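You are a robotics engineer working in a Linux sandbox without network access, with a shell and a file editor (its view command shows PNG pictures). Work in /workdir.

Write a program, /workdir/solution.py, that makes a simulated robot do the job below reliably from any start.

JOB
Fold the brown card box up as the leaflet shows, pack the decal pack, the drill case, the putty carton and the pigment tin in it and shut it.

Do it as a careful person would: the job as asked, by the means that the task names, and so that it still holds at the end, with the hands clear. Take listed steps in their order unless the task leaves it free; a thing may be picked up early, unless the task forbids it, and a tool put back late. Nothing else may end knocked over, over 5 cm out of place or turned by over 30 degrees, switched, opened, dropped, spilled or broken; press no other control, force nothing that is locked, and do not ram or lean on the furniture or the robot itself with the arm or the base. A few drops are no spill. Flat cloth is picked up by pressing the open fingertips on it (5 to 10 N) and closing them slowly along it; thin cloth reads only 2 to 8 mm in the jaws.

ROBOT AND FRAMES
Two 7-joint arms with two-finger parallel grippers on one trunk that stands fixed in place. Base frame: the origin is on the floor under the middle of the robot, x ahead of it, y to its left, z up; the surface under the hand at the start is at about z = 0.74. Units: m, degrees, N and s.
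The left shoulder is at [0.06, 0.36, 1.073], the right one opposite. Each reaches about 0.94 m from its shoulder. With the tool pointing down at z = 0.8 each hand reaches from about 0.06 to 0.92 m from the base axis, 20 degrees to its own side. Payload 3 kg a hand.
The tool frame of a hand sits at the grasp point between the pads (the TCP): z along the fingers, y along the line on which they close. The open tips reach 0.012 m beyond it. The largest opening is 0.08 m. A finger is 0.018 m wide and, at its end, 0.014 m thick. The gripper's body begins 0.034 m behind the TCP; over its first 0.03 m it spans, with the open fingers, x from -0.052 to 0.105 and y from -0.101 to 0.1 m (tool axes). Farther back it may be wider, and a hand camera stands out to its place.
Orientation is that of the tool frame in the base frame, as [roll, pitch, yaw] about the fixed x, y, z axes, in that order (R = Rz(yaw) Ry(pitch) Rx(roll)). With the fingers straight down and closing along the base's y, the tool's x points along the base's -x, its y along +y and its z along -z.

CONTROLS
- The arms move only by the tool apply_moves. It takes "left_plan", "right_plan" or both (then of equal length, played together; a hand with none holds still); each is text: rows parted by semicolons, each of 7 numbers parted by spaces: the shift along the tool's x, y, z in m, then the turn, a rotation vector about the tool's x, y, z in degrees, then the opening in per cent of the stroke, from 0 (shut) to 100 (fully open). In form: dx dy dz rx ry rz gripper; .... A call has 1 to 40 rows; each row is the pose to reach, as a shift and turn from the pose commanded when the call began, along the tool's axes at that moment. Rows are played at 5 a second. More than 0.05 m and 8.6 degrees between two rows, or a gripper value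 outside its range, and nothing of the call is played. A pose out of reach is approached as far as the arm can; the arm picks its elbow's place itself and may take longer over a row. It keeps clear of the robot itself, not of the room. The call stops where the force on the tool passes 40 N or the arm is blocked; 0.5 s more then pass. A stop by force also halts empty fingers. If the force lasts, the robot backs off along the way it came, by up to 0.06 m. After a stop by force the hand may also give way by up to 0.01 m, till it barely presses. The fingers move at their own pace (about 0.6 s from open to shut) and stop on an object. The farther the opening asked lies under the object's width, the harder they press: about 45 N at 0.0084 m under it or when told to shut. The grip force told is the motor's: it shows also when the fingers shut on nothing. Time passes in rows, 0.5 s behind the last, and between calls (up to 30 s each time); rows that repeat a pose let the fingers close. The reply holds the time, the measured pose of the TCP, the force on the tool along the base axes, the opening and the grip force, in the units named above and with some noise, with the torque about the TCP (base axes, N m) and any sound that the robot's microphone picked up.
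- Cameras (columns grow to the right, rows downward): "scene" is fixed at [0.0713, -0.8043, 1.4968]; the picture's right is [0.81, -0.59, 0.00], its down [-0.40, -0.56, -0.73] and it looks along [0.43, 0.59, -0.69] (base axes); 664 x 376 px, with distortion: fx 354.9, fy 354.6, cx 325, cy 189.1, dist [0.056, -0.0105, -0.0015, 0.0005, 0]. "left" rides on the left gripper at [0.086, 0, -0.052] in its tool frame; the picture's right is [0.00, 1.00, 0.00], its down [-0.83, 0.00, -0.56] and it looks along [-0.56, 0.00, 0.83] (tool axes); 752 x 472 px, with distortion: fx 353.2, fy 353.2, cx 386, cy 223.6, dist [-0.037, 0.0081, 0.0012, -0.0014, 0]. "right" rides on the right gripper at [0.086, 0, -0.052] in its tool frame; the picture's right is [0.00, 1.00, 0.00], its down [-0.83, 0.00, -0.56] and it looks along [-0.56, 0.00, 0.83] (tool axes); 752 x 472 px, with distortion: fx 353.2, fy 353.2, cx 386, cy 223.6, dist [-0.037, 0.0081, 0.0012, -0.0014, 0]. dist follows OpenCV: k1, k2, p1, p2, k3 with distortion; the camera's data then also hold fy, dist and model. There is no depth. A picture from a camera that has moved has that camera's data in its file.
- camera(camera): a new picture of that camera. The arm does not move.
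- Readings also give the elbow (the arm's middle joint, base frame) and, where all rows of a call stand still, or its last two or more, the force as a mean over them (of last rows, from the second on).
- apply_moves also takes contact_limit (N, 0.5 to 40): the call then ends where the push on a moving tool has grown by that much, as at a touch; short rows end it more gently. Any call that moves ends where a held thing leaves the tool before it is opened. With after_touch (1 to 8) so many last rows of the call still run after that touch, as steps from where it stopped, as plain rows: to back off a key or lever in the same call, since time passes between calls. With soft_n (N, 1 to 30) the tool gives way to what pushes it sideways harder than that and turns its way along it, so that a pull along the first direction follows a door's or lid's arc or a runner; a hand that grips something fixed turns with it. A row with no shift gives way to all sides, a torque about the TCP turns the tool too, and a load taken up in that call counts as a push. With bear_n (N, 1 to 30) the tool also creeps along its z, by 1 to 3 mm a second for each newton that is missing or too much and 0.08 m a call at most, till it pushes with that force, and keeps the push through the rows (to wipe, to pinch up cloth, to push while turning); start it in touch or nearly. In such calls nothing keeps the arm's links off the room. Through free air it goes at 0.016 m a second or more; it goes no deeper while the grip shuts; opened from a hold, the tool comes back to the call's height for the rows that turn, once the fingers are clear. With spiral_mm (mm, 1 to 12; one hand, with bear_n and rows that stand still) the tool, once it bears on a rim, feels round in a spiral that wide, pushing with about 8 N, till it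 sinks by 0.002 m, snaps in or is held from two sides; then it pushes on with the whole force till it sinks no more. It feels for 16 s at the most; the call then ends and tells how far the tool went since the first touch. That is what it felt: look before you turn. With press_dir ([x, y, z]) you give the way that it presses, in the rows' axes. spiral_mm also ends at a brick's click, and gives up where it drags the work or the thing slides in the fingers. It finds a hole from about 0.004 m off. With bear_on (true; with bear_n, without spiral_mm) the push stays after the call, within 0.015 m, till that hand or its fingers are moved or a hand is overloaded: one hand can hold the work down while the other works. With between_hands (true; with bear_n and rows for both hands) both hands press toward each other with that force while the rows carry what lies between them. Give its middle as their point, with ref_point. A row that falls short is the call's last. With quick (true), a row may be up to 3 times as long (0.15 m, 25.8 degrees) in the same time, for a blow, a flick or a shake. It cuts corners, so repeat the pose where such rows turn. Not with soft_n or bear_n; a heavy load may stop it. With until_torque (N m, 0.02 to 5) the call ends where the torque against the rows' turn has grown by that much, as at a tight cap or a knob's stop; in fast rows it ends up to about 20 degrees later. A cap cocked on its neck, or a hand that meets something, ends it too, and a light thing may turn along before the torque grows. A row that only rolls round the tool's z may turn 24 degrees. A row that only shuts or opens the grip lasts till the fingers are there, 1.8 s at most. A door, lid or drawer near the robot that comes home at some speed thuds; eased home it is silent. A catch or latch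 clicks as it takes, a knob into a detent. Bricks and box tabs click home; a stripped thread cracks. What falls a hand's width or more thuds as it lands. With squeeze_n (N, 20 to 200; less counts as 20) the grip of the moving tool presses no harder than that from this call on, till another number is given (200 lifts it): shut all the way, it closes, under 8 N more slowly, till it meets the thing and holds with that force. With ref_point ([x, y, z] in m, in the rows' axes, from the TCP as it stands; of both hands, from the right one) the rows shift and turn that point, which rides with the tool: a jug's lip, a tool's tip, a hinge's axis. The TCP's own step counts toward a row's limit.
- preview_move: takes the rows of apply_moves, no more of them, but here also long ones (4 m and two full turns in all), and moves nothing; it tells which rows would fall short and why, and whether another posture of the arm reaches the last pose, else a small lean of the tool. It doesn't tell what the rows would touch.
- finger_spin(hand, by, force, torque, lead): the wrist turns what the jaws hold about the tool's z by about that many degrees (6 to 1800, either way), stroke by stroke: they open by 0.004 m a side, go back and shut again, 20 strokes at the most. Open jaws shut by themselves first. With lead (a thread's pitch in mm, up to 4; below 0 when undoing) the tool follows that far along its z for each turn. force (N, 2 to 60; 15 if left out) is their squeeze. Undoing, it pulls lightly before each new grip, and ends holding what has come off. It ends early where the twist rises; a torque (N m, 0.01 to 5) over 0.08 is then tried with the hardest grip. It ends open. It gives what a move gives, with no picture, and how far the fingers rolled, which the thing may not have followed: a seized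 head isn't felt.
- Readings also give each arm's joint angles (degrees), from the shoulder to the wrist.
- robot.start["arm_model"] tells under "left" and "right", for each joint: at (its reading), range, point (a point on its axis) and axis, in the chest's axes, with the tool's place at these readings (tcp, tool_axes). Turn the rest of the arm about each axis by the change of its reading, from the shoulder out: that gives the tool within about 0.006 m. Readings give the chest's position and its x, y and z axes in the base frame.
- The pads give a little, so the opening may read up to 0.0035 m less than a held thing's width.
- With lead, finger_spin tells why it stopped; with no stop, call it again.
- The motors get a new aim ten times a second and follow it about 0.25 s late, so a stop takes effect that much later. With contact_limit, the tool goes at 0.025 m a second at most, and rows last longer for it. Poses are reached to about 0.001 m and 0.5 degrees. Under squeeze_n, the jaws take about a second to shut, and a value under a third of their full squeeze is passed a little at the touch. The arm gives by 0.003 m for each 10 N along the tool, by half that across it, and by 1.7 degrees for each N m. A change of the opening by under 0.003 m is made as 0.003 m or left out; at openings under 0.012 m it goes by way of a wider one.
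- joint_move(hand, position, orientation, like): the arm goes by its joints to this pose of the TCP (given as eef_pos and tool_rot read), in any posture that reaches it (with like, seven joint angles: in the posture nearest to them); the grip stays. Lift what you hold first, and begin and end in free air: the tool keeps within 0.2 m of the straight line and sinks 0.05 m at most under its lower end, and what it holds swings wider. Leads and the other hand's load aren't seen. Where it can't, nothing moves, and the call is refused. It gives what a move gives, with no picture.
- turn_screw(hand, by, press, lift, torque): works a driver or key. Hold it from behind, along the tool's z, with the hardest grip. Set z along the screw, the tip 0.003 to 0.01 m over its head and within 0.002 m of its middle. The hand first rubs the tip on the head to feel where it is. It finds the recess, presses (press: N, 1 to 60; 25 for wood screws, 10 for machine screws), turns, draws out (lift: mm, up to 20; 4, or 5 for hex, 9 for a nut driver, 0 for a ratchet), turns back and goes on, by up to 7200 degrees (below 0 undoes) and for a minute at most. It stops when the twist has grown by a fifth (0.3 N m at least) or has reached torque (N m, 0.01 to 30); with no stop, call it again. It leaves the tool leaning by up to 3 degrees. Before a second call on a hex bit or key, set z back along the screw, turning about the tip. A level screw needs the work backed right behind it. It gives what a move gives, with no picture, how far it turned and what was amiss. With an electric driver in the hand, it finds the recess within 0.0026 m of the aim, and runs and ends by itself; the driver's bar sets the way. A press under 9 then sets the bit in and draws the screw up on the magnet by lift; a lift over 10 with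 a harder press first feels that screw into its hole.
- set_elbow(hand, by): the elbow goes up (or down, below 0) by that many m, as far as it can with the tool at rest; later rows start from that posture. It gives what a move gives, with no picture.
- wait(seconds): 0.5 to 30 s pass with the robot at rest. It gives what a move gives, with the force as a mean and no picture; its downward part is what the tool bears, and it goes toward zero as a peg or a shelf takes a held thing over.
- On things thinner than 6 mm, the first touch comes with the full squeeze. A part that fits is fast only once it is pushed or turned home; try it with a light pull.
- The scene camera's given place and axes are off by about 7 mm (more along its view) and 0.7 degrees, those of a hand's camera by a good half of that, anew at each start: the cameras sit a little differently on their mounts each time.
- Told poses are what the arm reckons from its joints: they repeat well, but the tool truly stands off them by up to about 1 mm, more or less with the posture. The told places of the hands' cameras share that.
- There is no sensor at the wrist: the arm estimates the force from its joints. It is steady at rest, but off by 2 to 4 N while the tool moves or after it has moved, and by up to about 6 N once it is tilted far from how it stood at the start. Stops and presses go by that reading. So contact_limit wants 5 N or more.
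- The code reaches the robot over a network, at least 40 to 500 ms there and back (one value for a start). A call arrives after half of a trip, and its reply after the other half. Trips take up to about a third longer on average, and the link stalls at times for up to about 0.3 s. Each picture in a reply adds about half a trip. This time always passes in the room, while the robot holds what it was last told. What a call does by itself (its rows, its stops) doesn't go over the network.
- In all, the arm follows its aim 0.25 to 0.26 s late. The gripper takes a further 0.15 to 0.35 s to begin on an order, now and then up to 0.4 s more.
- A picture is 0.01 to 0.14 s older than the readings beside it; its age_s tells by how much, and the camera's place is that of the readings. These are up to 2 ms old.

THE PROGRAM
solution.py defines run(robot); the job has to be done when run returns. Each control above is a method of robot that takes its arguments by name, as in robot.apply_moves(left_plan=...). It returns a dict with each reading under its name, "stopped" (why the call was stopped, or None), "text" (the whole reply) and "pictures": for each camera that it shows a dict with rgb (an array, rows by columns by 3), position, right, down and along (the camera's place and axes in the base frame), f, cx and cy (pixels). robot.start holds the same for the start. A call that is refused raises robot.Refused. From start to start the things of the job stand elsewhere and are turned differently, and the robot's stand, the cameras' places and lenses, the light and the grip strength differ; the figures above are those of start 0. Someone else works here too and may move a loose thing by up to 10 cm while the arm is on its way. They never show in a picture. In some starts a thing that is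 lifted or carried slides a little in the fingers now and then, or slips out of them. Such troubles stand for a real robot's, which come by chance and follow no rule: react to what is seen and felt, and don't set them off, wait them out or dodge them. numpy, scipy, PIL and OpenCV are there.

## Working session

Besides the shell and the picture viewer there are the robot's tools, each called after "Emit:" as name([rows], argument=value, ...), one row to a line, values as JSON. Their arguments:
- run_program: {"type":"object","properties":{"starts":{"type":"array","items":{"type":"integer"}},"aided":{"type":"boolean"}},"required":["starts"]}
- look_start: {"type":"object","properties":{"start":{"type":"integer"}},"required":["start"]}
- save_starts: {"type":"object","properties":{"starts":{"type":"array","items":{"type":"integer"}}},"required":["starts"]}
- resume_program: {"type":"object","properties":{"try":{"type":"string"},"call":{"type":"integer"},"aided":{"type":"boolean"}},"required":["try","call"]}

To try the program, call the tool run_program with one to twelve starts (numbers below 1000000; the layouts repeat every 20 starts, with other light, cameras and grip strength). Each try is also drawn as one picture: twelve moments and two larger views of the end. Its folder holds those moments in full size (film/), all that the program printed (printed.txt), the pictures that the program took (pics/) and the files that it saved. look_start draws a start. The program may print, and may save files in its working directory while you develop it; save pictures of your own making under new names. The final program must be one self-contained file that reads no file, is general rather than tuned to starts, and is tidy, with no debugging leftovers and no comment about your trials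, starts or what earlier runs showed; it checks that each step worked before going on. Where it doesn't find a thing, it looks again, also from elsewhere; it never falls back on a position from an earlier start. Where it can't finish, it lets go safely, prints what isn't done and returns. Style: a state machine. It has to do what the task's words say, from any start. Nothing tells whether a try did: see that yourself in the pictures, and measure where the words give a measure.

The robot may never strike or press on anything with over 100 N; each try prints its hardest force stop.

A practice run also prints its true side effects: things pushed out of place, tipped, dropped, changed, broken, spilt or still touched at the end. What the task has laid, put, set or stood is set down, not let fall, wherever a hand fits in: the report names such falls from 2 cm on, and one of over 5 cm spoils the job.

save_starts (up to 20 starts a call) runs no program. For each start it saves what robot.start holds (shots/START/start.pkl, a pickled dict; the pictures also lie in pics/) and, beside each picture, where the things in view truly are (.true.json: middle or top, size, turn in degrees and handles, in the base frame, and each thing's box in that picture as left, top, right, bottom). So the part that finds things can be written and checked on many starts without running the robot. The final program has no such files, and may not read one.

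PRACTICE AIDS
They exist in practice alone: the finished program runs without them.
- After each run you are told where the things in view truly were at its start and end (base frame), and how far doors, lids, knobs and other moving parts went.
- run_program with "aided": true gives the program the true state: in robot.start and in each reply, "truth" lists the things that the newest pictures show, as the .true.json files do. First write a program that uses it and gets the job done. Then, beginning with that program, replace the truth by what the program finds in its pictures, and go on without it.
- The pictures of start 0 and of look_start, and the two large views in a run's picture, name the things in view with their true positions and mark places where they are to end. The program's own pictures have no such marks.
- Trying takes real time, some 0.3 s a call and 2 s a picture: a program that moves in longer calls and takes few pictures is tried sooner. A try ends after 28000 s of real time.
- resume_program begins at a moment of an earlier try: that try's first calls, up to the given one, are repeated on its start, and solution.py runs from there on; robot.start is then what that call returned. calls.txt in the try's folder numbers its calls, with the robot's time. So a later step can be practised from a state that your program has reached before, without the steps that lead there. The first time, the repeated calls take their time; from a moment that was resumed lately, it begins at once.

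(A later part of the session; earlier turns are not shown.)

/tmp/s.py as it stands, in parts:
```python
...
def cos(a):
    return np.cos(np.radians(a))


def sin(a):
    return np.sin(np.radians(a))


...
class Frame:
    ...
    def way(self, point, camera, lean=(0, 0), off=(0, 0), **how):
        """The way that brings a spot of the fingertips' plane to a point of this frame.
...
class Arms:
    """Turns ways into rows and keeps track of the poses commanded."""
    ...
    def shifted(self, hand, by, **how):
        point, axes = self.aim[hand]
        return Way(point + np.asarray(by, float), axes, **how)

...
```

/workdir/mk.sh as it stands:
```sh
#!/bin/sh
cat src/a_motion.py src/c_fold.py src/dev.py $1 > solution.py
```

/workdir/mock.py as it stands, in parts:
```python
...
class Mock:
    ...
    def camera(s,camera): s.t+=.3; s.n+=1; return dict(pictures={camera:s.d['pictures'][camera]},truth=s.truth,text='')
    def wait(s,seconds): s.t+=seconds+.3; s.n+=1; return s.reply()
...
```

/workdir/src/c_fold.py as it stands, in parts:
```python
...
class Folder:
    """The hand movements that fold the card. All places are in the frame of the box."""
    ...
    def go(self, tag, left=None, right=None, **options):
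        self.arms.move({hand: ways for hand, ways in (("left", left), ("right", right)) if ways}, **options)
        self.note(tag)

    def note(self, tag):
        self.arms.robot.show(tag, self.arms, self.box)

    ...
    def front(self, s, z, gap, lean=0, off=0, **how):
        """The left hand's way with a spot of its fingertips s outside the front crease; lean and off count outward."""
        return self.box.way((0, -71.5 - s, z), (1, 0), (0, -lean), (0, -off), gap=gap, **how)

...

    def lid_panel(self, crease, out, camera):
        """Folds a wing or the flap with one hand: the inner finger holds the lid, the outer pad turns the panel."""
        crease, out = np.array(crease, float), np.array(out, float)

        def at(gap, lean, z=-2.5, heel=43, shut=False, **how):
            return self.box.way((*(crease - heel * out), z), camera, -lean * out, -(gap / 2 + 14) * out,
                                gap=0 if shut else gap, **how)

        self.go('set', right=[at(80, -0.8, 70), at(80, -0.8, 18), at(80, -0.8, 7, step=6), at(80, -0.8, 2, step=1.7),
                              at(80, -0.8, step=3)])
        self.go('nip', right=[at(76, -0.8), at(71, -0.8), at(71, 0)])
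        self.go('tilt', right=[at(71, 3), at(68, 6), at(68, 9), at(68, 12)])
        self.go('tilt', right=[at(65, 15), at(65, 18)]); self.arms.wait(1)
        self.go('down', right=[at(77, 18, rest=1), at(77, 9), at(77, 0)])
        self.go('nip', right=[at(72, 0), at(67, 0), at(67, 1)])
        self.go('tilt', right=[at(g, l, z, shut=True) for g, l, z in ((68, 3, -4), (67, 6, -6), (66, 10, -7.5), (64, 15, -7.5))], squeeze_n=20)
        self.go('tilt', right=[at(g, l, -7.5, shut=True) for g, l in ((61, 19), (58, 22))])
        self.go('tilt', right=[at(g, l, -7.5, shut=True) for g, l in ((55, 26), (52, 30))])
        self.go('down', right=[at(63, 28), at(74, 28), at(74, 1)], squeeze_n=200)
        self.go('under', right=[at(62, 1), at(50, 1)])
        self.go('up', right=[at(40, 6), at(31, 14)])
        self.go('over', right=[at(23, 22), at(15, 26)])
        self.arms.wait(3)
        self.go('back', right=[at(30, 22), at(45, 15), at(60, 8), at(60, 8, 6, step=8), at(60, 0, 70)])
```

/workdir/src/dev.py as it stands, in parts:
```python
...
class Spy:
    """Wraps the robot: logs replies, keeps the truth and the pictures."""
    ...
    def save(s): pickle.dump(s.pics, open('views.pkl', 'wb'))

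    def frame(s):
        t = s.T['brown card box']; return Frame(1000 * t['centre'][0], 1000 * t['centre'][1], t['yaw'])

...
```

Emit:
resume_program(try="runs/039_start13", call=58, aided=true)

```text
start 13: the program ran to its end; ended at 171 s after 13 calls; force stops 1, the hardest at 40 N; side effects: swap box lid is still touched; picture: runs/046_start13/film.png
truly, at the start (base frame, m): brown card box middle [0.528, -0.108, 0.741], turned -176.0 degrees; decal pack middle [0.511, 0.215, 0.756], turned -90.0 degrees; brown card box inside top [0.528, -0.11, 0.743], turned -176.0 degrees; drill case middle [0.451, 0.171, 0.756], turned -81.0 degrees; putty carton middle [0.58, 0.21, 0.757], turned -83.0 degrees; pigment tin middle [0.391, 0.232, 0.757], turned -86.0 degrees; supplies board middle [0.488, 0.204, 0.744], turned -86.0 degrees; brown card box left side middle [0.646, -0.099, 0.741], turned to -0.0 degrees (shut 90.0, open 0.0); box leaflet middle [0.838, -0.03, 0.873], turned -86.0 degrees; brown card box left back ear middle [0.653, -0.196, 0.741], turned to 0.0 degrees (shut 90.0, open 0.0); brown card box back wall middle [0.536, -0.206, 0.741], turned to -0.0 degrees (shut 90.0, open 0.0); brown card box left front ear middle [0.638, -0.001, 0.741], turned to -0.0 degrees (shut 90.0, open 0.0); brown card box left lid wing middle [0.65, -0.293, 0.741], turned to 0.0 degrees (shut 90.0, open 0.0); brown card box inner wall middle [0.516, 0.049, 0.741], turned to -0.0 degrees (shut 90.0, open 0.0); brown card box front wall middle [0.52, -0.01, 0.741], turned to -0.0 degrees (shut 90.0, open 0.0); brown card box lid middle [0.543, -0.299, 0.741], turned to 0.0 degrees (shut 90.0, open 0.0)
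truly, at the end (base frame, m): brown card box middle [0.532, -0.111, 0.742], turned -177.0 degrees; brown card box inside top [0.532, -0.112, 0.743], turned -177.0 degrees; putty carton middle [0.58, 0.21, 0.757], turned -83.0 degrees; brown card box right lid wing middle [0.434, -0.31, 0.743], turned to 3.3 degrees (shut 90.0, open 0.0); brown card box lid middle [0.541, -0.302, 0.741], turned to 0.1 degrees (shut 90.0, open 0.0); brown card box lid flap middle [0.545, -0.39, 0.742], turned to 0.5 degrees (shut 90.0, open 0.0); brown card box wall top middle [0.529, -0.042, 0.795], turned to 81.4 degrees (shut 90.0, open 0.0); brown card box front wall middle [0.529, -0.039, 0.768], turned to 89.5 degrees (shut 90.0, open 0.0); brown card box inner wall middle [0.529, -0.046, 0.769], turned to 97.8 degrees (shut 90.0, open 0.0); brown card box back wall middle [0.537, -0.209, 0.742], turned to -0.2 degrees (shut 90.0, open 0.0); brown card box right back ear middle [0.472, -0.18, 0.769], turned to 92.6 degrees (shut 90.0, open 0.0); brown card box right front ear middle [0.466, -0.045, 0.769], turned to 89.6 degrees (shut 90.0, open 0.0); brown card box left lid wing middle [0.648, -0.3, 0.742], turned to 0.3 degrees (shut 90.0, open 0.0); brown card box left back ear middle [0.598, -0.174, 0.769], turned to 94.1 degrees (shut 90.0, open 0.0); brown card box right side middle [0.44, -0.115, 0.768], turned to 88.8 degrees (shut 90.0, open 0.0); brown card box left side middle [0.624, -0.107, 0.768], turned to 88.8 degrees (shut 90.0, open 0.0)
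truly, parts that move: brown card box left side turns from 90 (shut) to 0 (open) degrees: -0 at the start, -0 to 88.8 on the way, 88.8 at the end; brown card box left back ear turns from 90 (shut) to 0 (open) degrees: 0 at the start, 0 to 94.2 on the way, 94.1 at the end; brown card box back wall turns from 90 (shut) to 0 (open) degrees: -0 at the start, -0.2 to -0 on the way, -0.2 at the end; brown card box left front ear turns from 90 (shut) to 0 (open) degrees: -0 at the start, -0 to 89.6 on the way, 89.6 at the end; brown card box left lid wing turns from 90 (shut) to 0 (open) degrees: 0 at the start, 0 to 0.3 on the way, 0.3 at the end; brown card box inner wall turns from 90 (shut) to 0 (open) degrees: -0 at the start, -0 to 97.8 on the way, 97.8 at the end; brown card box front wall turns from 90 (shut) to 0 (open) degrees: -0 at the start, -0 to 89.5 on the way, 89.5 at the end; brown card box lid turns from 90 (shut) to 0 (open) degrees: 0 at the start, 0 to 0.1 on the way, 0.1 at the end
#1 152s start l[-1 -149 131] g80/0 F[0 3 0] r[40 217 90] g80/0 F[-2 0 2] S-=89 eb+=93 eb-=94 ef+=90 ef-=90 F=90 T=81 I=98 | box [0 0 2] 0.0 lid [0 191 1]
#2 155s set r[97 216 2] g79/0 F[4 0 14] S+=89 | box [0 0 2] 0.0 lid [0 191 1]
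#3 156s nip r[93 216 2] g72/2 F[4 0 15] w+=1 | box [-3 -1 2] 0.0 lid [-3 191 1]
#4 158s tilt r[89 215 12] g67/0 F[-1 -1 11] w+=0 | box [-4 -1 2] 0.0 lid [-4 191 1]
#5 160s tilt r[86 215 16] g64/0 F[-1 -1 10] | box [-3 -1 2] 0.0 lid [-4 191 1]
#7 163s down r[94 215 3] g76/0 F[-2 0 12] | box [-4 0 2] 0.0 lid [-5 191 1]
#8 164s nip r[91 215 3] g69/5 F[1 0 13] w+=2 | box [-5 -1 2] 0.0 lid [-6 191 1]
#9 166s tilt r[84 215 10] g47/0 F[-7 0 17] | box [-4 0 2] 0.0 lid [-3 192 1]
#10 168s tilt r[84 215 9] g0/7 F[-2 -1 -2] | box [4 2 2] -2.0 lid [11 193 2]
#11 169s tilt r[79 215 12] g0/7 F[-2 -1 0] | box [4 2 2] -2.0 lid [11 193 1]
   >> 12 ['stopped in row 4 (right hand): the force on the tool passed its limit at 40 N (the readings are from after the stop); the commanded pose is now the measured one']
a move ended early: stopped in row 4 (right hand): the force on the tool passed its limit at 40 N (the readings are from after the stop); the commanded pose is now the measured one
#12 170s trouble r[89 215 21] g53/0 F[-3 -2 2] w+=3 | box [-1 1 2] -1.0 lid [3 192 1]
```

```bash
cd /workdir && python3 - <<'E'
s=open('src/c_fold.py').read()
i=s.index("    def lid_panel(")
s=s[:i]+'''    def tray(self, pitch=0, **how):
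        """The left hand's way that holds the front wall, the tray tipped forward on its front edge."""
        return self.front(1.5 - 5.1 * cos(pitch) + 36 * sin(pitch), 5.1 * sin(pitch) + 36 * cos(pitch), 0, pitch, **how)

    def lid_panel(self, crease, out, camera):
        """Folds a wing or the flap: the outer finger gets under it, then the inner one holds the lid down."""
        crease, out = np.array(crease, float), np.array(out, float)

        def at(gap, lean, z=-3, **how):
            return self.box.way((*(crease - 60 * out), z), camera, -lean * out, -(gap / 2 + 14) * out, gap=gap, **how)

        def hook(s, z, lean=20, **how):
            return self.box.way((*(crease + s * out), z), camera, lean * out, 40 * out, gap=80, **how)

        self.go('raise', left=[self.tray(10, step=2)], right=[hook(50, 100)])
        self.go('down', right=[hook(50, 25), hook(50, 7, step=7)])
        self.go('in', right=[hook(29, 7, step=8)])
        self.go('flat', left=[self.tray(0, step=1.2)], right=[hook(31, 5.5, 14), hook(33, 4, 7), hook(34, 3, 1), at(80, 1, step=3)])
        self.go('up', right=[at(69, 3), at(58, 8), at(49, 15)])
        self.go('over', right=[at(40, 21), at(31, 23), at(23, 20)])
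        self.go('over', right=[at(18, 12), at(18, 6)])
        self.arms.wait(3)
        self.go('back', right=[at(24, 14), at(38, 21), at(52, 15), at(66, 8), at(66, 8, 6, step=8), at(66, 0, 70)])
'''
open('src/c_fold.py','w').write(s)
E
cat > e13.py <<'E'
def run(robot):
    spy=Spy(robot); arms=Arms(spy); f=Folder(arms); go=f.go
    try:
        spy.camera(camera='right'); f.box=spy.frame(); f.note('start')
        go('grip',left=[f.front(-3.6,90,36),f.front(-3.6,36,36,step=20),f.tray(rest=1)],squeeze_n=60)
        for side in (1,-1):
            f.lid_panel((side*87,215),(side,0),(0,1)); spy.camera(camera='right')
        f.lid_panel((0,257),(0,1),(1,0)); spy.camera(camera='right')
        f.note('end')
    except Trouble as e: print(e); f.note('trouble'); spy.camera(camera='right')
    spy.save()
E
./mk.sh e13.py; python3 mock.py 13
```

```text
#1 0s start;   MOCK call 2 rows 14 ik 0 hand 86 link 42 limit 62 
#2 4s grip;   MOCK call 3 rows 12 ik 0 hand 66 link 37 limit 15 
#3 7s raise; #4 9s down; #5 10s in; #6 13s flat; #7 14s up; #8 16s over; #9 17s over; #11 22s back; #13 25s raise; #14 26s down; #15 28s in; #16 30s flat; #17 32s up; #18 33s over; #19 34s over; #21 40s back; #23 43s raise; #24 45s down; #25 46s in; #26 49s flat; #27 50s up; #28 52s over; #29 53s over; #31 59s back; #32 59s end; time 58.89999999999999
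```

Emit:
resume_program(try="runs/039_start13", call=58, aided=true)

```text
start 13: the program ran to its end; ended at 172 s after 12 calls; force stops 1, the hardest at 40 N; side effects: swap box front is still touched; swap box inner is still touched; swap box lid is still touched; swap box right dust is still touched; picture: runs/047_start13/film.png
truly, at the start (base frame, m): brown card box middle [0.528, -0.108, 0.741], turned -176.0 degrees; decal pack middle [0.511, 0.215, 0.756], turned -90.0 degrees; brown card box inside top [0.528, -0.11, 0.743], turned -176.0 degrees; drill case middle [0.451, 0.171, 0.756], turned -81.0 degrees; putty carton middle [0.58, 0.21, 0.757], turned -83.0 degrees; pigment tin middle [0.391, 0.232, 0.757], turned -86.0 degrees; supplies board middle [0.488, 0.204, 0.744], turned -86.0 degrees; brown card box left side middle [0.646, -0.099, 0.741], turned to -0.0 degrees (shut 90.0, open 0.0); box leaflet middle [0.838, -0.03, 0.873], turned -86.0 degrees; brown card box left back ear middle [0.653, -0.196, 0.741], turned to 0.0 degrees (shut 90.0, open 0.0); brown card box back wall middle [0.536, -0.206, 0.741], turned to -0.0 degrees (shut 90.0, open 0.0); brown card box left front ear middle [0.638, -0.001, 0.741], turned to -0.0 degrees (shut 90.0, open 0.0); brown card box left lid wing middle [0.65, -0.293, 0.741], turned to 0.0 degrees (shut 90.0, open 0.0); brown card box inner wall middle [0.516, 0.049, 0.741], turned to -0.0 degrees (shut 90.0, open 0.0); brown card box front wall middle [0.52, -0.01, 0.741], turned to -0.0 degrees (shut 90.0, open 0.0); brown card box lid middle [0.543, -0.299, 0.741], turned to 0.0 degrees (shut 90.0, open 0.0)
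truly, at the end (base frame, m): brown card box middle [0.538, -0.108, 0.742], turned -172.0 degrees; brown card box inside top [0.538, -0.11, 0.743], turned -172.0 degrees; drill case middle [0.451, 0.171, 0.756], turned -81.0 degrees; putty carton middle [0.58, 0.21, 0.757], turned -83.0 degrees; pigment tin middle [0.391, 0.232, 0.757], turned -86.0 degrees; brown card box wall top middle [0.528, -0.04, 0.796], turned to 80.7 degrees (shut 90.0, open 0.0); brown card box inner wall middle [0.529, -0.043, 0.77], turned to 99.7 degrees (shut 90.0, open 0.0); brown card box front wall middle [0.528, -0.037, 0.769], turned to 89.7 degrees (shut 90.0, open 0.0); brown card box right lid wing middle [0.476, -0.313, 0.761], turned to 81.8 degrees (shut 90.0, open 0.0); brown card box right front ear middle [0.466, -0.049, 0.769], turned to 89.6 degrees (shut 90.0, open 0.0); brown card box lid middle [0.565, -0.297, 0.741], turned to 0.0 degrees (shut 90.0, open 0.0); brown card box lid flap middle [0.577, -0.385, 0.742], turned to 1.4 degrees (shut 90.0, open 0.0); brown card box right side middle [0.447, -0.121, 0.768], turned to 88.9 degrees (shut 90.0, open 0.0); brown card box left side middle [0.629, -0.095, 0.768], turned to 88.9 degrees (shut 90.0, open 0.0); brown card box back wall middle [0.552, -0.205, 0.741], turned to 0.2 degrees (shut 90.0, open 0.0); brown card box right back ear middle [0.485, -0.183, 0.769], turned to 92.5 degrees (shut 90.0, open 0.0)
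truly, parts that move: brown card box left side turns from 90 (shut) to 0 (open) degrees: -0 at the start, -0 to 88.9 on the way, 88.9 at the end; brown card box left back ear turns from 90 (shut) to 0 (open) degrees: 0 at the start, 0 to 94.2 on the way, 94 at the end; brown card box back wall turns from 90 (shut) to 0 (open) degrees: -0 at the start, -4.9 to 0.2 on the way, 0.2 at the end; brown card box left front ear turns from 90 (shut) to 0 (open) degrees: -0 at the start, -0 to 90.1 on the way, 89.6 at the end; brown card box left lid wing turns from 90 (shut) to 0 (open) degrees: 0 at the start, 0 to 0.3 on the way, 0.3 at the end; brown card box inner wall turns from 90 (shut) to 0 (open) degrees: -0 at the start, -0 to 99.7 on the way, 99.7 at the end; brown card box front wall turns from 90 (shut) to 0 (open) degrees: -0 at the start, -0 to 90.5 on the way, 89.7 at the end; brown card box lid turns from 90 (shut) to 0 (open) degrees: 0 at the start, -3.1 to 0.1 on the way, 0 at the end
#1 152s start l[-1 -149 131] g80/0 F[0 3 0] r[40 217 90] g80/0 F[-2 0 2] S-=89 eb+=93 eb-=94 ef+=90 ef-=90 F=90 T=81 I=98 | box [0 0 2] 0.0 lid [0 191 1]
#2 155s grip l[-1 -68 36] g9/31 F[1 2 1] S+=89 I=99 | box [0 1 2] 0.0 lid [0 192 2]
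#3 157s raise l[0 -74 36] g9/31 F[1 2 3] r[99 215 114] g80/0 F[-2 -1 0] B=-1 | box [1 -1 14] 0.0 10 lid [0 188 43]
#4 159s down r[99 215 21] g80/0 F[-2 -1 -1] B=-5 L=-3 | box [0 -1 13] 0.0 9 lid [0 189 31]
#5 161s in r[78 216 21] g80/0 F[-1 0 1] | box [0 -1 13] 0.0 9 lid [-1 190 31]
#6 163s flat l[-1 -70 36] g9/31 F[1 -5 1] r[79 216 3] g80/0 F[0 2 13] F=90 B=0 L=-0 w+=30 fl=2 | box [-1 -2 2] 1.0 lid [-3 190 1]
#7 164s up r[64 216 11] g49/0 F[4 4 13] w+=87 | box [-2 -2 2] 1.0 lid [-7 190 1]
#8 166s over l[-1 -70 36] g9/30 F[-1 -1 1] r[52 216 11] g22/0 F[6 3 16] w+=136 | box [-4 -2 2] 3.0 lid [-12 189 1]
#9 167s over r[50 216 9] g22/15 F[6 2 26] w+=143 | box [-4 -2 2] 3.0 lid [-15 189 1]
   >> 11 ['stopped in row 4 (right hand): the force on the tool passed its limit at 40 N (the readings are from after the stop); the commanded pose is now the measured one']
a move ended early: stopped in row 4 (right hand): the force on the tool passed its limit at 40 N (the readings are from after the stop); the commanded pose is now the measured one
#11 172s trouble r[56 216 16] g52/0 F[-2 0 4] w+=82 | box [-7 -2 2] 4.0 lid [-21 189 1]
```

```bash
cd /workdir && python3 - <<'E'
s=open('src/c_fold.py').read()
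i=s.index("        self.go('raise'")
s=s[:i]+'''        def top(s, z, lean, **how):
            return self.box.way((*(crease + s * out), z), camera, -lean * out, 13 * out, gap=26, **how)

        self.go('raise', left=[self.tray(8, step=2)], right=[hook(50, 100)])
        self.go('in', right=[hook(50, 25), hook(50, 7, step=7), hook(29, 7, step=8)])
        self.go('flat', left=[self.tray(0, step=1.2)], right=[hook(31, 5.5, 14), hook(33, 4, 7), hook(34, 3, 1), at(80, 1, step=3)])
        self.go('over', right=[at(gap, np.interp(gap, (26, 34, 42, 50, 60, 72), (22, 23, 20, 14, 7, 2))) for gap in np.linspace(76.4, 26, 15)])
        self.go('switch', right=[top(-22, 15, 14), top(-24, 12, 7)])
        self.go('press', right=[top(-28, 1, 2, step=3)])
        self.arms.wait(3)
        self.note('held')
        self.go('back', right=[top(-26, 20, 2, step=7), top(-20, 60, 0, step=14)])
'''
open('src/c_fold.py','w').write(s)
E
./mk.sh e13.py
```

```text
(no output)
```

Emit:
resume_program(try="runs/039_start13", call=58, aided=true)

```text
start 13: the program ran to its end; ended at 200 s after 25 calls; force stops 1, the hardest at 40 N; side effects: swap box front is still touched; swap box inner is still touched; swap box lid is still touched; swap box flap is still touched; picture: runs/048_start13/film.png
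truly, at the start (base frame, m): brown card box middle [0.528, -0.108, 0.741], turned -176.0 degrees; decal pack middle [0.511, 0.215, 0.756], turned -90.0 degrees; brown card box inside top [0.528, -0.11, 0.743], turned -176.0 degrees; drill case middle [0.451, 0.171, 0.756], turned -81.0 degrees; putty carton middle [0.58, 0.21, 0.757], turned -83.0 degrees; pigment tin middle [0.391, 0.232, 0.757], turned -86.0 degrees; supplies board middle [0.488, 0.204, 0.744], turned -86.0 degrees; brown card box left side middle [0.646, -0.099, 0.741], turned to -0.0 degrees (shut 90.0, open 0.0); box leaflet middle [0.838, -0.03, 0.873], turned -86.0 degrees; brown card box left back ear middle [0.653, -0.196, 0.741], turned to 0.0 degrees (shut 90.0, open 0.0); brown card box back wall middle [0.536, -0.206, 0.741], turned to -0.0 degrees (shut 90.0, open 0.0); brown card box left front ear middle [0.638, -0.001, 0.741], turned to -0.0 degrees (shut 90.0, open 0.0); brown card box left lid wing middle [0.65, -0.293, 0.741], turned to 0.0 degrees (shut 90.0, open 0.0); brown card box inner wall middle [0.516, 0.049, 0.741], turned to -0.0 degrees (shut 90.0, open 0.0); brown card box front wall middle [0.52, -0.01, 0.741], turned to -0.0 degrees (shut 90.0, open 0.0); brown card box lid middle [0.543, -0.299, 0.741], turned to 0.0 degrees (shut 90.0, open 0.0)
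truly, at the end (base frame, m): brown card box middle [0.531, -0.11, 0.742], turned -176.0 degrees; brown card box inside top [0.532, -0.111, 0.743], turned -176.0 degrees; drill case middle [0.451, 0.171, 0.756], turned -81.0 degrees; putty carton middle [0.58, 0.21, 0.757], turned -83.0 degrees; pigment tin middle [0.391, 0.232, 0.757], turned -86.0 degrees; brown card box wall top middle [0.526, -0.042, 0.796], turned to 80.6 degrees (shut 90.0, open 0.0); brown card box inner wall middle [0.527, -0.045, 0.77], turned to 99.8 degrees (shut 90.0, open 0.0); brown card box front wall middle [0.526, -0.038, 0.769], turned to 90.1 degrees (shut 90.0, open 0.0); brown card box lid flap middle [0.553, -0.385, 0.755], turned to 29.7 degrees (shut 90.0, open 0.0); brown card box lid middle [0.546, -0.3, 0.743], turned to 1.0 degrees (shut 90.0, open 0.0); brown card box right front ear middle [0.464, -0.046, 0.769], turned to 89.7 degrees (shut 90.0, open 0.0); brown card box right lid wing middle [0.463, -0.309, 0.762], turned to 99.4 degrees (shut 90.0, open 0.0); brown card box left lid wing middle [0.63, -0.297, 0.762], turned to 99.6 degrees (shut 90.0, open 0.0); brown card box left side middle [0.623, -0.103, 0.768], turned to 88.8 degrees (shut 90.0, open 0.0); brown card box right side middle [0.44, -0.117, 0.768], turned to 88.8 degrees (shut 90.0, open 0.0); brown card box left back ear middle [0.599, -0.171, 0.769], turned to 94.0 degrees (shut 90.0, open 0.0)
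truly, parts that move: brown card box left side turns from 90 (shut) to 0 (open) degrees: -0 at the start, -0 to 88.8 on the way, 88.8 at the end; brown card box left back ear turns from 90 (shut) to 0 (open) degrees: 0 at the start, 0 to 94.2 on the way, 94 at the end; brown card box back wall turns from 90 (shut) to 0 (open) degrees: -0 at the start, -2.5 to 0.2 on the way, 0.2 at the end; brown card box left front ear turns from 90 (shut) to 0 (open) degrees: -0 at the start, -0 to 89.9 on the way, 89.6 at the end; brown card box left lid wing turns from 90 (shut) to 0 (open) degrees: 0 at the start, 0 to 172 on the way, 99.6 at the end; brown card box inner wall turns from 90 (shut) to 0 (open) degrees: -0 at the start, -0 to 99.8 on the way, 99.8 at the end; brown card box front wall turns from 90 (shut) to 0 (open) degrees: -0 at the start, -0 to 90.3 on the way, 90.1 at the end; brown card box lid turns from 90 (shut) to 0 (open) degrees: 0 at the start, -1.1 to 1.1 on the way, 1 at the end
#1 152s start l[-1 -149 131] g80/0 F[0 3 0] r[40 217 90] g80/0 F[-2 0 2] S-=89 eb+=93 eb-=94 ef+=90 ef-=90 F=90 T=81 I=98 | box [0 0 2] 0.0 lid [0 191 1]
#2 155s grip l[-1 -68 36] g9/31 F[1 2 1] S+=89 I=99 | box [0 1 2] 0.0 lid [0 192 2]
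#3 157s raise l[0 -73 36] g9/31 F[1 2 2] r[99 215 114] g80/0 F[-3 -1 0] B=-1 | box [0 0 11] 0.0 7 lid [-1 191 33]
#4 160s in r[79 215 21] g80/0 F[-1 -1 -1] B=-2 | box [0 0 11] 0.0 7 lid [-2 191 29]
#5 162s flat l[0 -69 36] g9/31 F[-1 -1 1] r[80 216 3] g80/0 F[2 2 12] B=0 w+=29 | box [-1 -1 2] 1.0 lid [-3 191 1]
#6 165s over r[53 216 12] g25/0 F[4 1 15] w+=143 | box [-1 0 2] 1.0 lid [-4 191 1]
#7 166s switch r[50 215 12] g26/1 F[-2 0 5] w+=150 | box [-1 0 2] 1.0 lid [-6 192 1]
#8 168s press r[46 215 5] g27/2 F[1 -1 10] w+=172 | box [-1 0 2] 1.0 lid [-6 192 1]
#9 171s held | box [-1 0 2] 1.0 lid [-6 192 1]
#10 173s back r[54 215 60] g26/0 F[-3 -2 -1] w+=100 | box [-1 1 2] 1.0 lid [-4 193 2]
#12 175s raise l[0 -72 36] g9/31 F[0 2 0] r[-100 215 114] g80/0 F[-2 -2 0] B=-1 | box [0 0 11] 0.0 7 lid [-2 191 32]
#13 177s in r[-79 216 21] g80/0 F[-3 0 -1] | box [-1 0 11] 0.0 7 lid [-2 191 29]
#14 179s flat l[0 -69 36] g9/31 F[0 -3 2] r[-81 216 3] g80/0 F[0 0 12] B=0 w-=32 | box [0 -1 2] 0.0 lid [-2 191 1]
#15 183s over r[-55 217 13] g26/0 F[-5 2 11] w-=146 | box [0 0 2] 0.0 lid [-1 192 1]
#16 184s switch l[0 -68 36] g9/31 F[1 0 1] r[-51 216 12] g26/1 F[-3 0 4] w-=154 | box [1 0 2] 0.0 lid [1 191 1]
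#17 186s press r[-48 216 6] g26/1 F[-4 2 12] w-=172 | box [1 1 2] 0.0 lid [1 191 1]
#18 189s held | box [1 1 2] 0.0 lid [1 191 1]
#19 191s back r[-54 215 60] g26/0 F[-3 0 0] w-=100 | box [0 1 2] 0.0 lid [-1 193 2]
#21 194s raise l[0 -73 36] g9/31 F[-2 1 3] r[0 270 114] g80/0 F[-3 -1 -1] B=-1 | box [0 -1 11] 0.0 8 lid [-1 190 33]
#22 197s in r[-1 248 20] g80/0 F[-2 0 -1] B=-2 L=-1 | box [0 0 11] 0.0 8 lid [-1 190 30]
#23 199s flat l[0 -68 36] g9/31 F[1 -1 1] r[-1 251 3] g80/0 F[-1 0 11] B=0 L=0 fl=30 | box [0 0 2] 0.0 lid [-2 191 1]
   >> 24 ['stopped in row 2 (right hand): the force on the tool passed its limit at 40 N (the readings are from after the stop); the commanded pose is now the measured one']
a move ended early: stopped in row 2 (right hand): the force on the tool passed its limit at 40 N (the readings are from after the stop); the commanded pose is now the measured one
#24 200s trouble r[-1 251 4] g77/0 F[-1 1 3] L=1 | box [0 0 2] 0.0 lid [-2 191 3]
```

```bash
cd /workdir && python3 - <<'E'
s=open('src/c_fold.py').read()
s=s.replace("def lid_panel(self, crease, out, camera):","def lid_panel(self, crease, out, camera, hold=-3):")
s=s.replace("def at(gap, lean, z=-3, **how):","def at(gap, lean, z=hold, **how):")
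s+='''
    def behind(self, y, z, lean=45, **how):
        """The right hand's way with the upper edge of its fingertips at (y, z)."""
        return self.box.way((0, y, z), (0, 1), (0, lean), (0, -9), gap=30, **how)

    def on_lid(self, wall, lid, reach, lean=45, **how):
        """The right hand's way with its fingertips on the lid's outer face, for the angles of the back wall and the lid."""
        return self.behind(71.5 + 53.5 * cos(wall) + reach * cos(wall + lid) + 1.5 * sin(wall + lid),
                           1.5 + 53.5 * sin(wall) + reach * sin(wall + lid) - 1.5 * cos(wall + lid), lean, **how)

    def back_wall(self):
        self.go('aside', right=[self.behind(290, 120, 20), self.behind(290, 70)])
        self.go('raise', left=[self.tray(20, step=2.5)])
        self.go('under', right=[self.behind(208, 70, step=25)])
        self.go('lower', left=[self.tray(0, step=2.5)])
        self.go('90', right=[self.on_lid(*pose, step=20) for pose in ((31, 19, 100), (42, 28, 100), (52, 36, 100))])
        self.go('root', right=[self.on_lid(*pose, step=20) for pose in ((60, 30, 65), (70, 24, 35), (80, 20, 15), (91, 18, 8))])
        self.arms.wait(3)
        self.note('held')
        self.go('back', right=[self.behind(y, z, step=20) for y, z in ((110, 62), (150, 65), (230, 90))])
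'''
open('src/c_fold.py','w').write(s)
E
cat > e14.py <<'E'
def run(robot):
    spy=Spy(robot); arms=Arms(spy); f=Folder(arms); go=f.go
    try:
        spy.camera(camera='right'); f.box=spy.frame(); f.note('start'); arms.asked['left']=0
        f.lid_panel((0,257),(0,1),(1,0),4.5); spy.camera(camera='right')
        f.back_wall(); spy.camera(camera='right'); spy.camera(camera='scene')
        f.note('end')
    except Trouble as e: print(e); f.note('trouble'); spy.camera(camera='right')
    spy.save()
E
./mk.sh e14.py; python3 mock.py 13; sed -n '74,80p' runs/048_start13/calls.txt
```

```text
#1 0s start; #6 44s raise; #7 46s in; #8 48s flat; #9 52s over; #10 53s switch; #11 55s press; #12 58s held; #13 60s back; #15 64s aside; #16 66s raise; #17 68s under; #18 70s lower; #19 73s 90; #20 75s root; #21 78s held; #22 81s back; #24 82s end; time 81.6
74 184.0 s apply_moves
75 185.5 s apply_moves
76 189.2 s wait
77 191.0 s apply_moves
78 191.2 s camera
79 194.4 s apply_moves
80 196.7 s apply_moves
```

Emit:
resume_program(try="runs/048_start13", call=77, aided=true)

```text
start 13: the program ran to its end; ended at 232 s after 20 calls; force stops 0; side effects: swap box front is still touched; swap box inner is still touched; picture: runs/049_start13/film.png
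truly, at the start (base frame, m): brown card box middle [0.528, -0.108, 0.741], turned -176.0 degrees; decal pack middle [0.511, 0.215, 0.756], turned -90.0 degrees; brown card box inside top [0.528, -0.11, 0.743], turned -176.0 degrees; drill case middle [0.451, 0.171, 0.756], turned -81.0 degrees; putty carton middle [0.58, 0.21, 0.757], turned -83.0 degrees; pigment tin middle [0.391, 0.232, 0.757], turned -86.0 degrees; supplies board middle [0.488, 0.204, 0.744], turned -86.0 degrees; brown card box left side middle [0.646, -0.099, 0.741], turned to -0.0 degrees (shut 90.0, open 0.0); box leaflet middle [0.838, -0.03, 0.873], turned -86.0 degrees; brown card box left back ear middle [0.653, -0.196, 0.741], turned to 0.0 degrees (shut 90.0, open 0.0); brown card box back wall middle [0.536, -0.206, 0.741], turned to -0.0 degrees (shut 90.0, open 0.0); brown card box left front ear middle [0.638, -0.001, 0.741], turned to -0.0 degrees (shut 90.0, open 0.0); brown card box left lid wing middle [0.65, -0.293, 0.741], turned to 0.0 degrees (shut 90.0, open 0.0); brown card box inner wall middle [0.516, 0.049, 0.741], turned to -0.0 degrees (shut 90.0, open 0.0); brown card box front wall middle [0.52, -0.01, 0.741], turned to -0.0 degrees (shut 90.0, open 0.0); brown card box lid middle [0.543, -0.299, 0.741], turned to 0.0 degrees (shut 90.0, open 0.0)
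truly, at the end (base frame, m): brown card box middle [0.53, -0.112, 0.742], turned -176.0 degrees; brown card box inside top [0.53, -0.114, 0.743], turned -176.0 degrees; putty carton middle [0.58, 0.21, 0.757], turned -83.0 degrees; pigment tin middle [0.391, 0.232, 0.757], turned -86.0 degrees; brown card box wall top middle [0.525, -0.044, 0.795], turned to 79.7 degrees (shut 90.0, open 0.0); brown card box inner wall middle [0.525, -0.047, 0.77], turned to 100.7 degrees (shut 90.0, open 0.0); brown card box front wall middle [0.525, -0.041, 0.768], turned to 89.7 degrees (shut 90.0, open 0.0); brown card box right front ear middle [0.463, -0.049, 0.769], turned to 89.6 degrees (shut 90.0, open 0.0); brown card box lid flap middle [0.544, -0.306, 0.878], turned to 100.1 degrees (shut 90.0, open 0.0); brown card box lid middle [0.542, -0.273, 0.821], turned to 0.4 degrees (shut 90.0, open 0.0); brown card box left side middle [0.622, -0.106, 0.768], turned to 88.8 degrees (shut 90.0, open 0.0); brown card box right side middle [0.438, -0.119, 0.768], turned to 88.8 degrees (shut 90.0, open 0.0); brown card box left lid wing middle [0.625, -0.257, 0.838], turned to 99.5 degrees (shut 90.0, open 0.0); brown card box right lid wing middle [0.458, -0.269, 0.838], turned to 99.3 degrees (shut 90.0, open 0.0); brown card box left back ear middle [0.598, -0.174, 0.769], turned to 94.0 degrees (shut 90.0, open 0.0); brown card box right back ear middle [0.472, -0.184, 0.769], turned to 92.6 degrees (shut 90.0, open 0.0)
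truly, parts that move: brown card box left side turns from 90 (shut) to 0 (open) degrees: -0 at the start, -0 to 88.9 on the way, 88.8 at the end; brown card box left back ear turns from 90 (shut) to 0 (open) degrees: 0 at the start, 0 to 94.2 on the way, 94 at the end; brown card box back wall turns from 90 (shut) to 0 (open) degrees: -0 at the start, -2.3 to 90.6 on the way, 41.2 at the end; brown card box left front ear turns from 90 (shut) to 0 (open) degrees: -0 at the start, -0 to -0 on the way, -0 at the end; brown card box left lid wing turns from 90 (shut) to 0 (open) degrees: 0 at the start, 0 to 172 on the way, 99.5 at the end; brown card box inner wall turns from 90 (shut) to 0 (open) degrees: -0 at the start, -0 to 100.7 on the way, 100.7 at the end; brown card box front wall turns from 90 (shut) to 0 (open) degrees: -0 at the start, -0 to 90.5 on the way, 89.7 at the end; brown card box lid turns from 90 (shut) to 0 (open) degrees: 0 at the start, -1 to 11.4 on the way, 0.4 at the end
#1 191s start l[0 -69 36] g9/31 F[-1 1 0] r[-54 214 59] g26/0 F[-3 0 0] S+=89 S-=89 eb+=92 eb-=94 ef+=90 F=90 T=81 I=100 w+=99 w-=100 | box [0 0 2] 0.0 lid [-1 192 1]
#2 194s raise l[0 -73 36] g9/31 F[-1 1 3] r[0 270 114] g80/0 F[-3 -1 -1] B=-2 | box [1 0 11] 0.0 8 lid [0 190 31]
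#3 197s in r[0 249 22] g80/0 F[-2 0 -1] L=-1 | box [1 0 11] 0.0 7 lid [0 190 30]
#4 199s flat l[0 -69 36] g9/31 F[1 -2 2] r[-1 251 8] g80/0 F[-2 1 4] B=0 L=3 fl=25 | box [0 0 2] 0.0 lid [-1 191 5]
#5 203s over r[0 224 16] g27/2 F[-2 3 0] L=-0 fl=140 | box [0 -1 2] 0.0 lid [-1 191 1]
#6 204s switch r[-1 221 12] g27/0 F[0 0 2] fl=156 | box [0 1 1] 0.0 lid [-1 192 1]
#7 205s press l[0 -68 36] g9/31 F[2 -1 7] r[-1 218 6] g27/2 F[-1 3 12] fl=172 | box [0 1 1] 0.0 lid [-1 192 1]
#8 209s held l[0 -68 36] g9/31 F[0 0 2] | box [0 0 2] 0.0 lid [-1 192 1]
#9 211s back r[0 224 60] g26/0 F[-2 0 -1] fl=100 | box [0 1 1] 0.0 lid [-1 193 1]
#11 215s aside r[0 297 65] g30/0 F[-2 1 0] | box [0 1 2] 0.0 lid [-2 193 2]
#12 217s raise l[1 -80 35] g9/31 F[1 3 1] B=-2 | box [1 -4 25] 0.0 20 lid [1 177 87]
#13 218s under r[0 216 66] g30/0 F[-3 4 1] B=-0 fl=102 | box [1 -5 25] 0.0 19 lid [0 175 87]
#14 221s lower l[0 -68 36] g9/31 F[-1 1 4] r[0 215 64] g30/0 F[-2 1 -1] F=90 B=20 L=11 fl=100 | box [0 2 4] 0.0 2 lid [-1 178 63]
#15 223s 90 r[0 116 138] g30/0 F[-3 3 0] B=68 L=10 | box [1 2 4] 0.0 2 lid [1 104 121]
#16 225s root r[0 78 58] g30/0 F[-2 5 1] T=80 I=101 B=91 L=4 | box [1 0 2] 0.0 1 lid [1 65 123]
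#17 228s held | box [1 0 2] 0.0 1 lid [1 65 122]
#18 231s back r[0 237 84] g30/0 F[-2 -1 0] B=41 L=0 | box [1 1 2] 0.0 lid [0 162 81]
#20 231s end | box [1 1 2] 0.0 lid [0 162 81]
```

```bash
cd /workdir && python3 - <<'E'
s=open('src/c_fold.py').read()
i=s.index("    def on_lid(")
j=s.index("    def back_wall(")
s=s[:i]+'''    def on_lid(self, wall, lid, reach, lean=45, **how):
        """The right hand's way with its fingertips on the lid's outer face, for the angles of the back wall and the lid."""
        whole = wall + lid
        off = 1.5 + 9 * abs(sin(whole + lean))
        y = 71.5 + 53.5 * cos(wall) + reach * cos(whole) + off * sin(whole)
        z = 1.5 + 53.5 * sin(wall) + reach * sin(whole) - off * cos(whole)
        return self.box.way((0, y, z), (0, 1), (0, lean), gap=30, **how)

'''+s[j:]
s+='''
    def shut(self):
        stop = lambda y, z, **how: self.box.way((0, y, z), (0, -1), (0, -38), (0, 9), gap=30, **how)
        self.go('stop', left=[stop(-100, 110), stop(-84, 48), stop(-73, 46, step=5)], right=[self.behind(230, 90), self.behind(175, 75)])
        self.go('90', right=[self.on_lid(*pose, step=20) for pose in ((45, 2, 90), (60, 6, 88), (75, 10, 85), (84, 20, 82))])
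        self.go('135', right=[self.on_lid(*pose, step=20) for pose in ((86, 35, 80), (87, 48, 80))])
        self.go('155', right=[self.on_lid(*pose, step=10) for pose in ((87, 58, 80, 38), (87, 68, 80, 30))])
        self.go('168', right=[self.on_lid(*pose, step=6) for pose in ((87, 81, 80, 22),)])
        self.go('180', right=[self.on_lid(*pose, step=6) for pose in ((90, 90, 80, 15),)])
        self.go('183', right=[self.on_lid(*pose, step=3) for pose in ((91, 93, 80, 15),)])
        self.arms.wait(5); self.note('held')
        self.go('off', right=[self.arms.shifted('right', (0, 0, 10), step=3)])
        self.go('off', right=[self.arms.shifted('right', (0, 0, 80), step=20)])
        self.go('off', left=[stop(-110, 110)])
        self.arms.wait(3); self.note('end')
'''
open('src/c_fold.py','w').write(s)
E
cat > e15.py <<'E'
def run(robot):
    spy=Spy(robot); arms=Arms(spy); f=Folder(arms); go=f.go
    try:
        spy.camera(camera='left'); f.box=spy.frame(); f.note('start')
        go('free',left=[f.front(-3.6,36,36,rest=2),f.front(-3.6,110,36),f.front(60,130,36)])
        spy.camera(camera='left'); f.box=spy.frame()
        f.shut(); spy.camera(camera='right'); spy.camera(camera='left')
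        f.note('end')
    except Trouble as e: print(e); f.note('trouble'); spy.camera(camera='right')
    spy.save()
E
./mk.sh e15.py; python3 mock.py 13; tail -4 runs/049_start13/calls.txt
```

```text
#1 0s start;   MOCK call 2 rows 15 ik 0 hand 79 link 39 limit 51 
#2 4s free; #4 9s stop; #5 11s 90; #6 13s 135; #7 15s 155; #8 16s 168; #9 17s 180; #10 19s 183; #11 24s held; #12 26s off; #13 27s off; #14 28s off; #15 32s end; #17 32s end; time 32.2
94 228.4 s wait
95 231.3 s apply_moves
96 231.5 s camera
97 231.8 s camera
```

Emit:
resume_program(try="runs/049_start13", call=95, aided=true)

```text
start 13: the program ran to its end; ended at 243 s after 7 calls; force stops 1, the hardest at 49 N; side effects: swap box roll is still touched; swap box back is still touched; picture: runs/050_start13/film.png
truly, at the start (base frame, m): brown card box middle [0.528, -0.108, 0.741], turned -176.0 degrees; decal pack middle [0.511, 0.215, 0.756], turned -90.0 degrees; brown card box inside top [0.528, -0.11, 0.743], turned -176.0 degrees; drill case middle [0.451, 0.171, 0.756], turned -81.0 degrees; putty carton middle [0.58, 0.21, 0.757], turned -83.0 degrees; pigment tin middle [0.391, 0.232, 0.757], turned -86.0 degrees; supplies board middle [0.488, 0.204, 0.744], turned -86.0 degrees; brown card box left side middle [0.646, -0.099, 0.741], turned to -0.0 degrees (shut 90.0, open 0.0); box leaflet middle [0.838, -0.03, 0.873], turned -86.0 degrees; brown card box left back ear middle [0.653, -0.196, 0.741], turned to 0.0 degrees (shut 90.0, open 0.0); brown card box back wall middle [0.536, -0.206, 0.741], turned to -0.0 degrees (shut 90.0, open 0.0); brown card box left front ear middle [0.638, -0.001, 0.741], turned to -0.0 degrees (shut 90.0, open 0.0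); brown card box left lid wing middle [0.65, -0.293, 0.741], turned to 0.0 degrees (shut 90.0, open 0.0); brown card box inner wall middle [0.516, 0.049, 0.741], turned to -0.0 degrees (shut 90.0, open 0.0); brown card box front wall middle [0.52, -0.01, 0.741], turned to -0.0 degrees (shut 90.0, open 0.0); brown card box lid middle [0.543, -0.299, 0.741], turned to 0.0 degrees (shut 90.0, open 0.0)
truly, at the end (base frame, m): brown card box middle [0.535, -0.121, 0.789], turned -176.0 degrees; decal pack middle [0.511, 0.215, 0.756], turned -90.0 degrees; brown card box inside top [0.535, -0.122, 0.791], turned -176.0 degrees; drill case middle [0.451, 0.171, 0.756], turned -81.0 degrees; putty carton middle [0.58, 0.21, 0.757], turned -83.0 degrees; pigment tin middle [0.391, 0.232, 0.757], turned -86.0 degrees; brown card box wall top middle [0.528, -0.035, 0.783], turned to 79.7 degrees (shut 90.0, open 0.0); brown card box back wall middle [0.538, -0.157, 0.856], turned to 91.1 degrees (shut 90.0, open 0.0); brown card box inner wall middle [0.53, -0.054, 0.767], turned to 99.4 degrees (shut 90.0, open 0.0); brown card box front wall middle [0.529, -0.05, 0.761], turned to 89.5 degrees (shut 90.0, open 0.0); brown card box right back ear middle [0.473, -0.152, 0.848], turned to 109.0 degrees (shut 90.0, open 0.0); brown card box left back ear middle [0.601, -0.142, 0.848], turned to 109.0 degrees (shut 90.0, open 0.0); brown card box right front ear middle [0.467, -0.057, 0.763], turned to 89.6 degrees (shut 90.0, open 0.0); brown card box lid middle [0.533, -0.092, 0.923], turned to 1.4 degrees (shut 90.0, open 0.0); brown card box right lid wing middle [0.448, -0.083, 0.911], turned to 99.3 degrees (shut 90.0, open 0.0); brown card box left lid wing middle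 [0.615, -0.07, 0.911], turned to 99.5 degrees (shut 90.0, open 0.0)
truly, parts that move: brown card box left side turns from 90 (shut) to 0 (open) degrees: -0 at the start, -0 to 88.9 on the way, 88.8 at the end; brown card box left back ear turns from 90 (shut) to 0 (open) degrees: 0 at the start, 0 to 109.2 on the way, 109 at the end; brown card box back wall turns from 90 (shut) to 0 (open) degrees: -0 at the start, -2.3 to 91.1 on the way, 91.1 at the end; brown card box left front ear turns from 90 (shut) to 0 (open) degrees: -0 at the start, -0 to -0 on the way, -0 at the end; brown card box left lid wing turns from 90 (shut) to 0 (open) degrees: 0 at the start, 0 to 100.1 on the way, 99.5 at the end; brown card box inner wall turns from 90 (shut) to 0 (open) degrees: -0 at the start, -0 to 100.7 on the way, 99.4 at the end; brown card box front wall turns from 90 (shut) to 0 (open) degrees: -0 at the start, -0 to 90.5 on the way, 89.5 at the end; brown card box lid turns from 90 (shut) to 0 (open) degrees: 0 at the start, -1 to 11.4 on the way, 1.4 at the end
#1 231s start l[-1 -68 36] g9/31 F[-1 2 1] r[-1 236 84] g30/0 F[-2 -1 0] S+=89 S-=89 eb+=93 eb-=94 F=90 T=80 I=101 B=41 w+=99 w-=100 fl=100 | box [0 0 2] 0.0 lid [-1 161 81]
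#2 234s free l[1 -131 129] g36/0 F[0 1 0] I=100 | box [0 0 1] 0.0 lid [-1 161 81]
#4 238s stop l[0 -80 40] g30/0 F[-1 -1 0] r[0 182 69] g30/0 F[-2 1 1] ef+=90 B=48 | box [1 -4 12] 0.0 8 lid [0 158 80]
#5 241s 90 r[0 63 136] g30/0 F[-1 1 1] B=69 L=1 | box [-1 16 46] 0.0 39 lid [-1 34 204]
   >> 6 ['stopped in row 4 (right hand): the force on the tool passed its limit at 49 N (the readings are from after the stop); the commanded pose is now the measured one']
a move ended early: stopped in row 4 (right hand): the force on the tool passed its limit at 49 N (the readings are from after the stop); the commanded pose is now the measured one
#6 242s trouble l[-1 -84 41] g30/0 F[1 -2 3] r[-4 34 130] g31/0 F[-1 3 4] eb+=109 eb-=109 B=91 | box [-4 9 49] 0.0 42 lid [-4 -21 183]
```

```bash
cd /workdir && python3 - <<'E'
s=open('src/c_fold.py').read()
s=s.replace("""        stop = lambda y, z, **how: self.box.way((0, y, z), (0, -1), (0, -38), (0, 9), gap=30, **how)
        self.go('stop', left=[stop(-100, 110), stop(-84, 48), stop(-73, 46, step=5)], right=[self.behind(230, 90), self.behind(175, 75)])
""","""        stop = lambda y, z, **how: self.box.way((0, y, z), (0, -1), (0, -38), (0, -9), gap=50, **how)
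        self.go('stop', left=[stop(-80, 110), stop(-68, 70), stop(-68, 58, step=4), stop(-67, 50, step=2)], right=[self.behind(230, 90), self.behind(190, 80)])
""")
s=s.replace("""        self.go('155',""","""        self.go('leave', left=[stop(-68, 60, step=3), stop(-90, 62, step=11), stop(-90, 35, step=14)])
        self.go('155',""")
s=s.replace("((86, 35, 80), (87, 48, 80))","((86, 35, 80), (87, 48, 80), (87, 56, 80, 40))").replace("((87, 58, 80, 38), (87, 68, 80, 30))","((87, 68, 80, 30),)")
open('src/c_fold.py','w').write(s)
E
./mk.sh e15.py; python3 mock.py 13
```

```text
#1 0s start;   MOCK call 2 rows 15 ik 0 hand 79 link 39 limit 51 
#2 4s free; #4 9s stop; #5 12s 90; #6 14s 135; #7 17s leave; #8 18s 155; #9 19s 168; #10 21s 180; #11 22s 183; #12 27s held; #13 29s off; #14 30s off; #15 32s off; #16 35s end; #18 35s end; time 35.39999999999999
```

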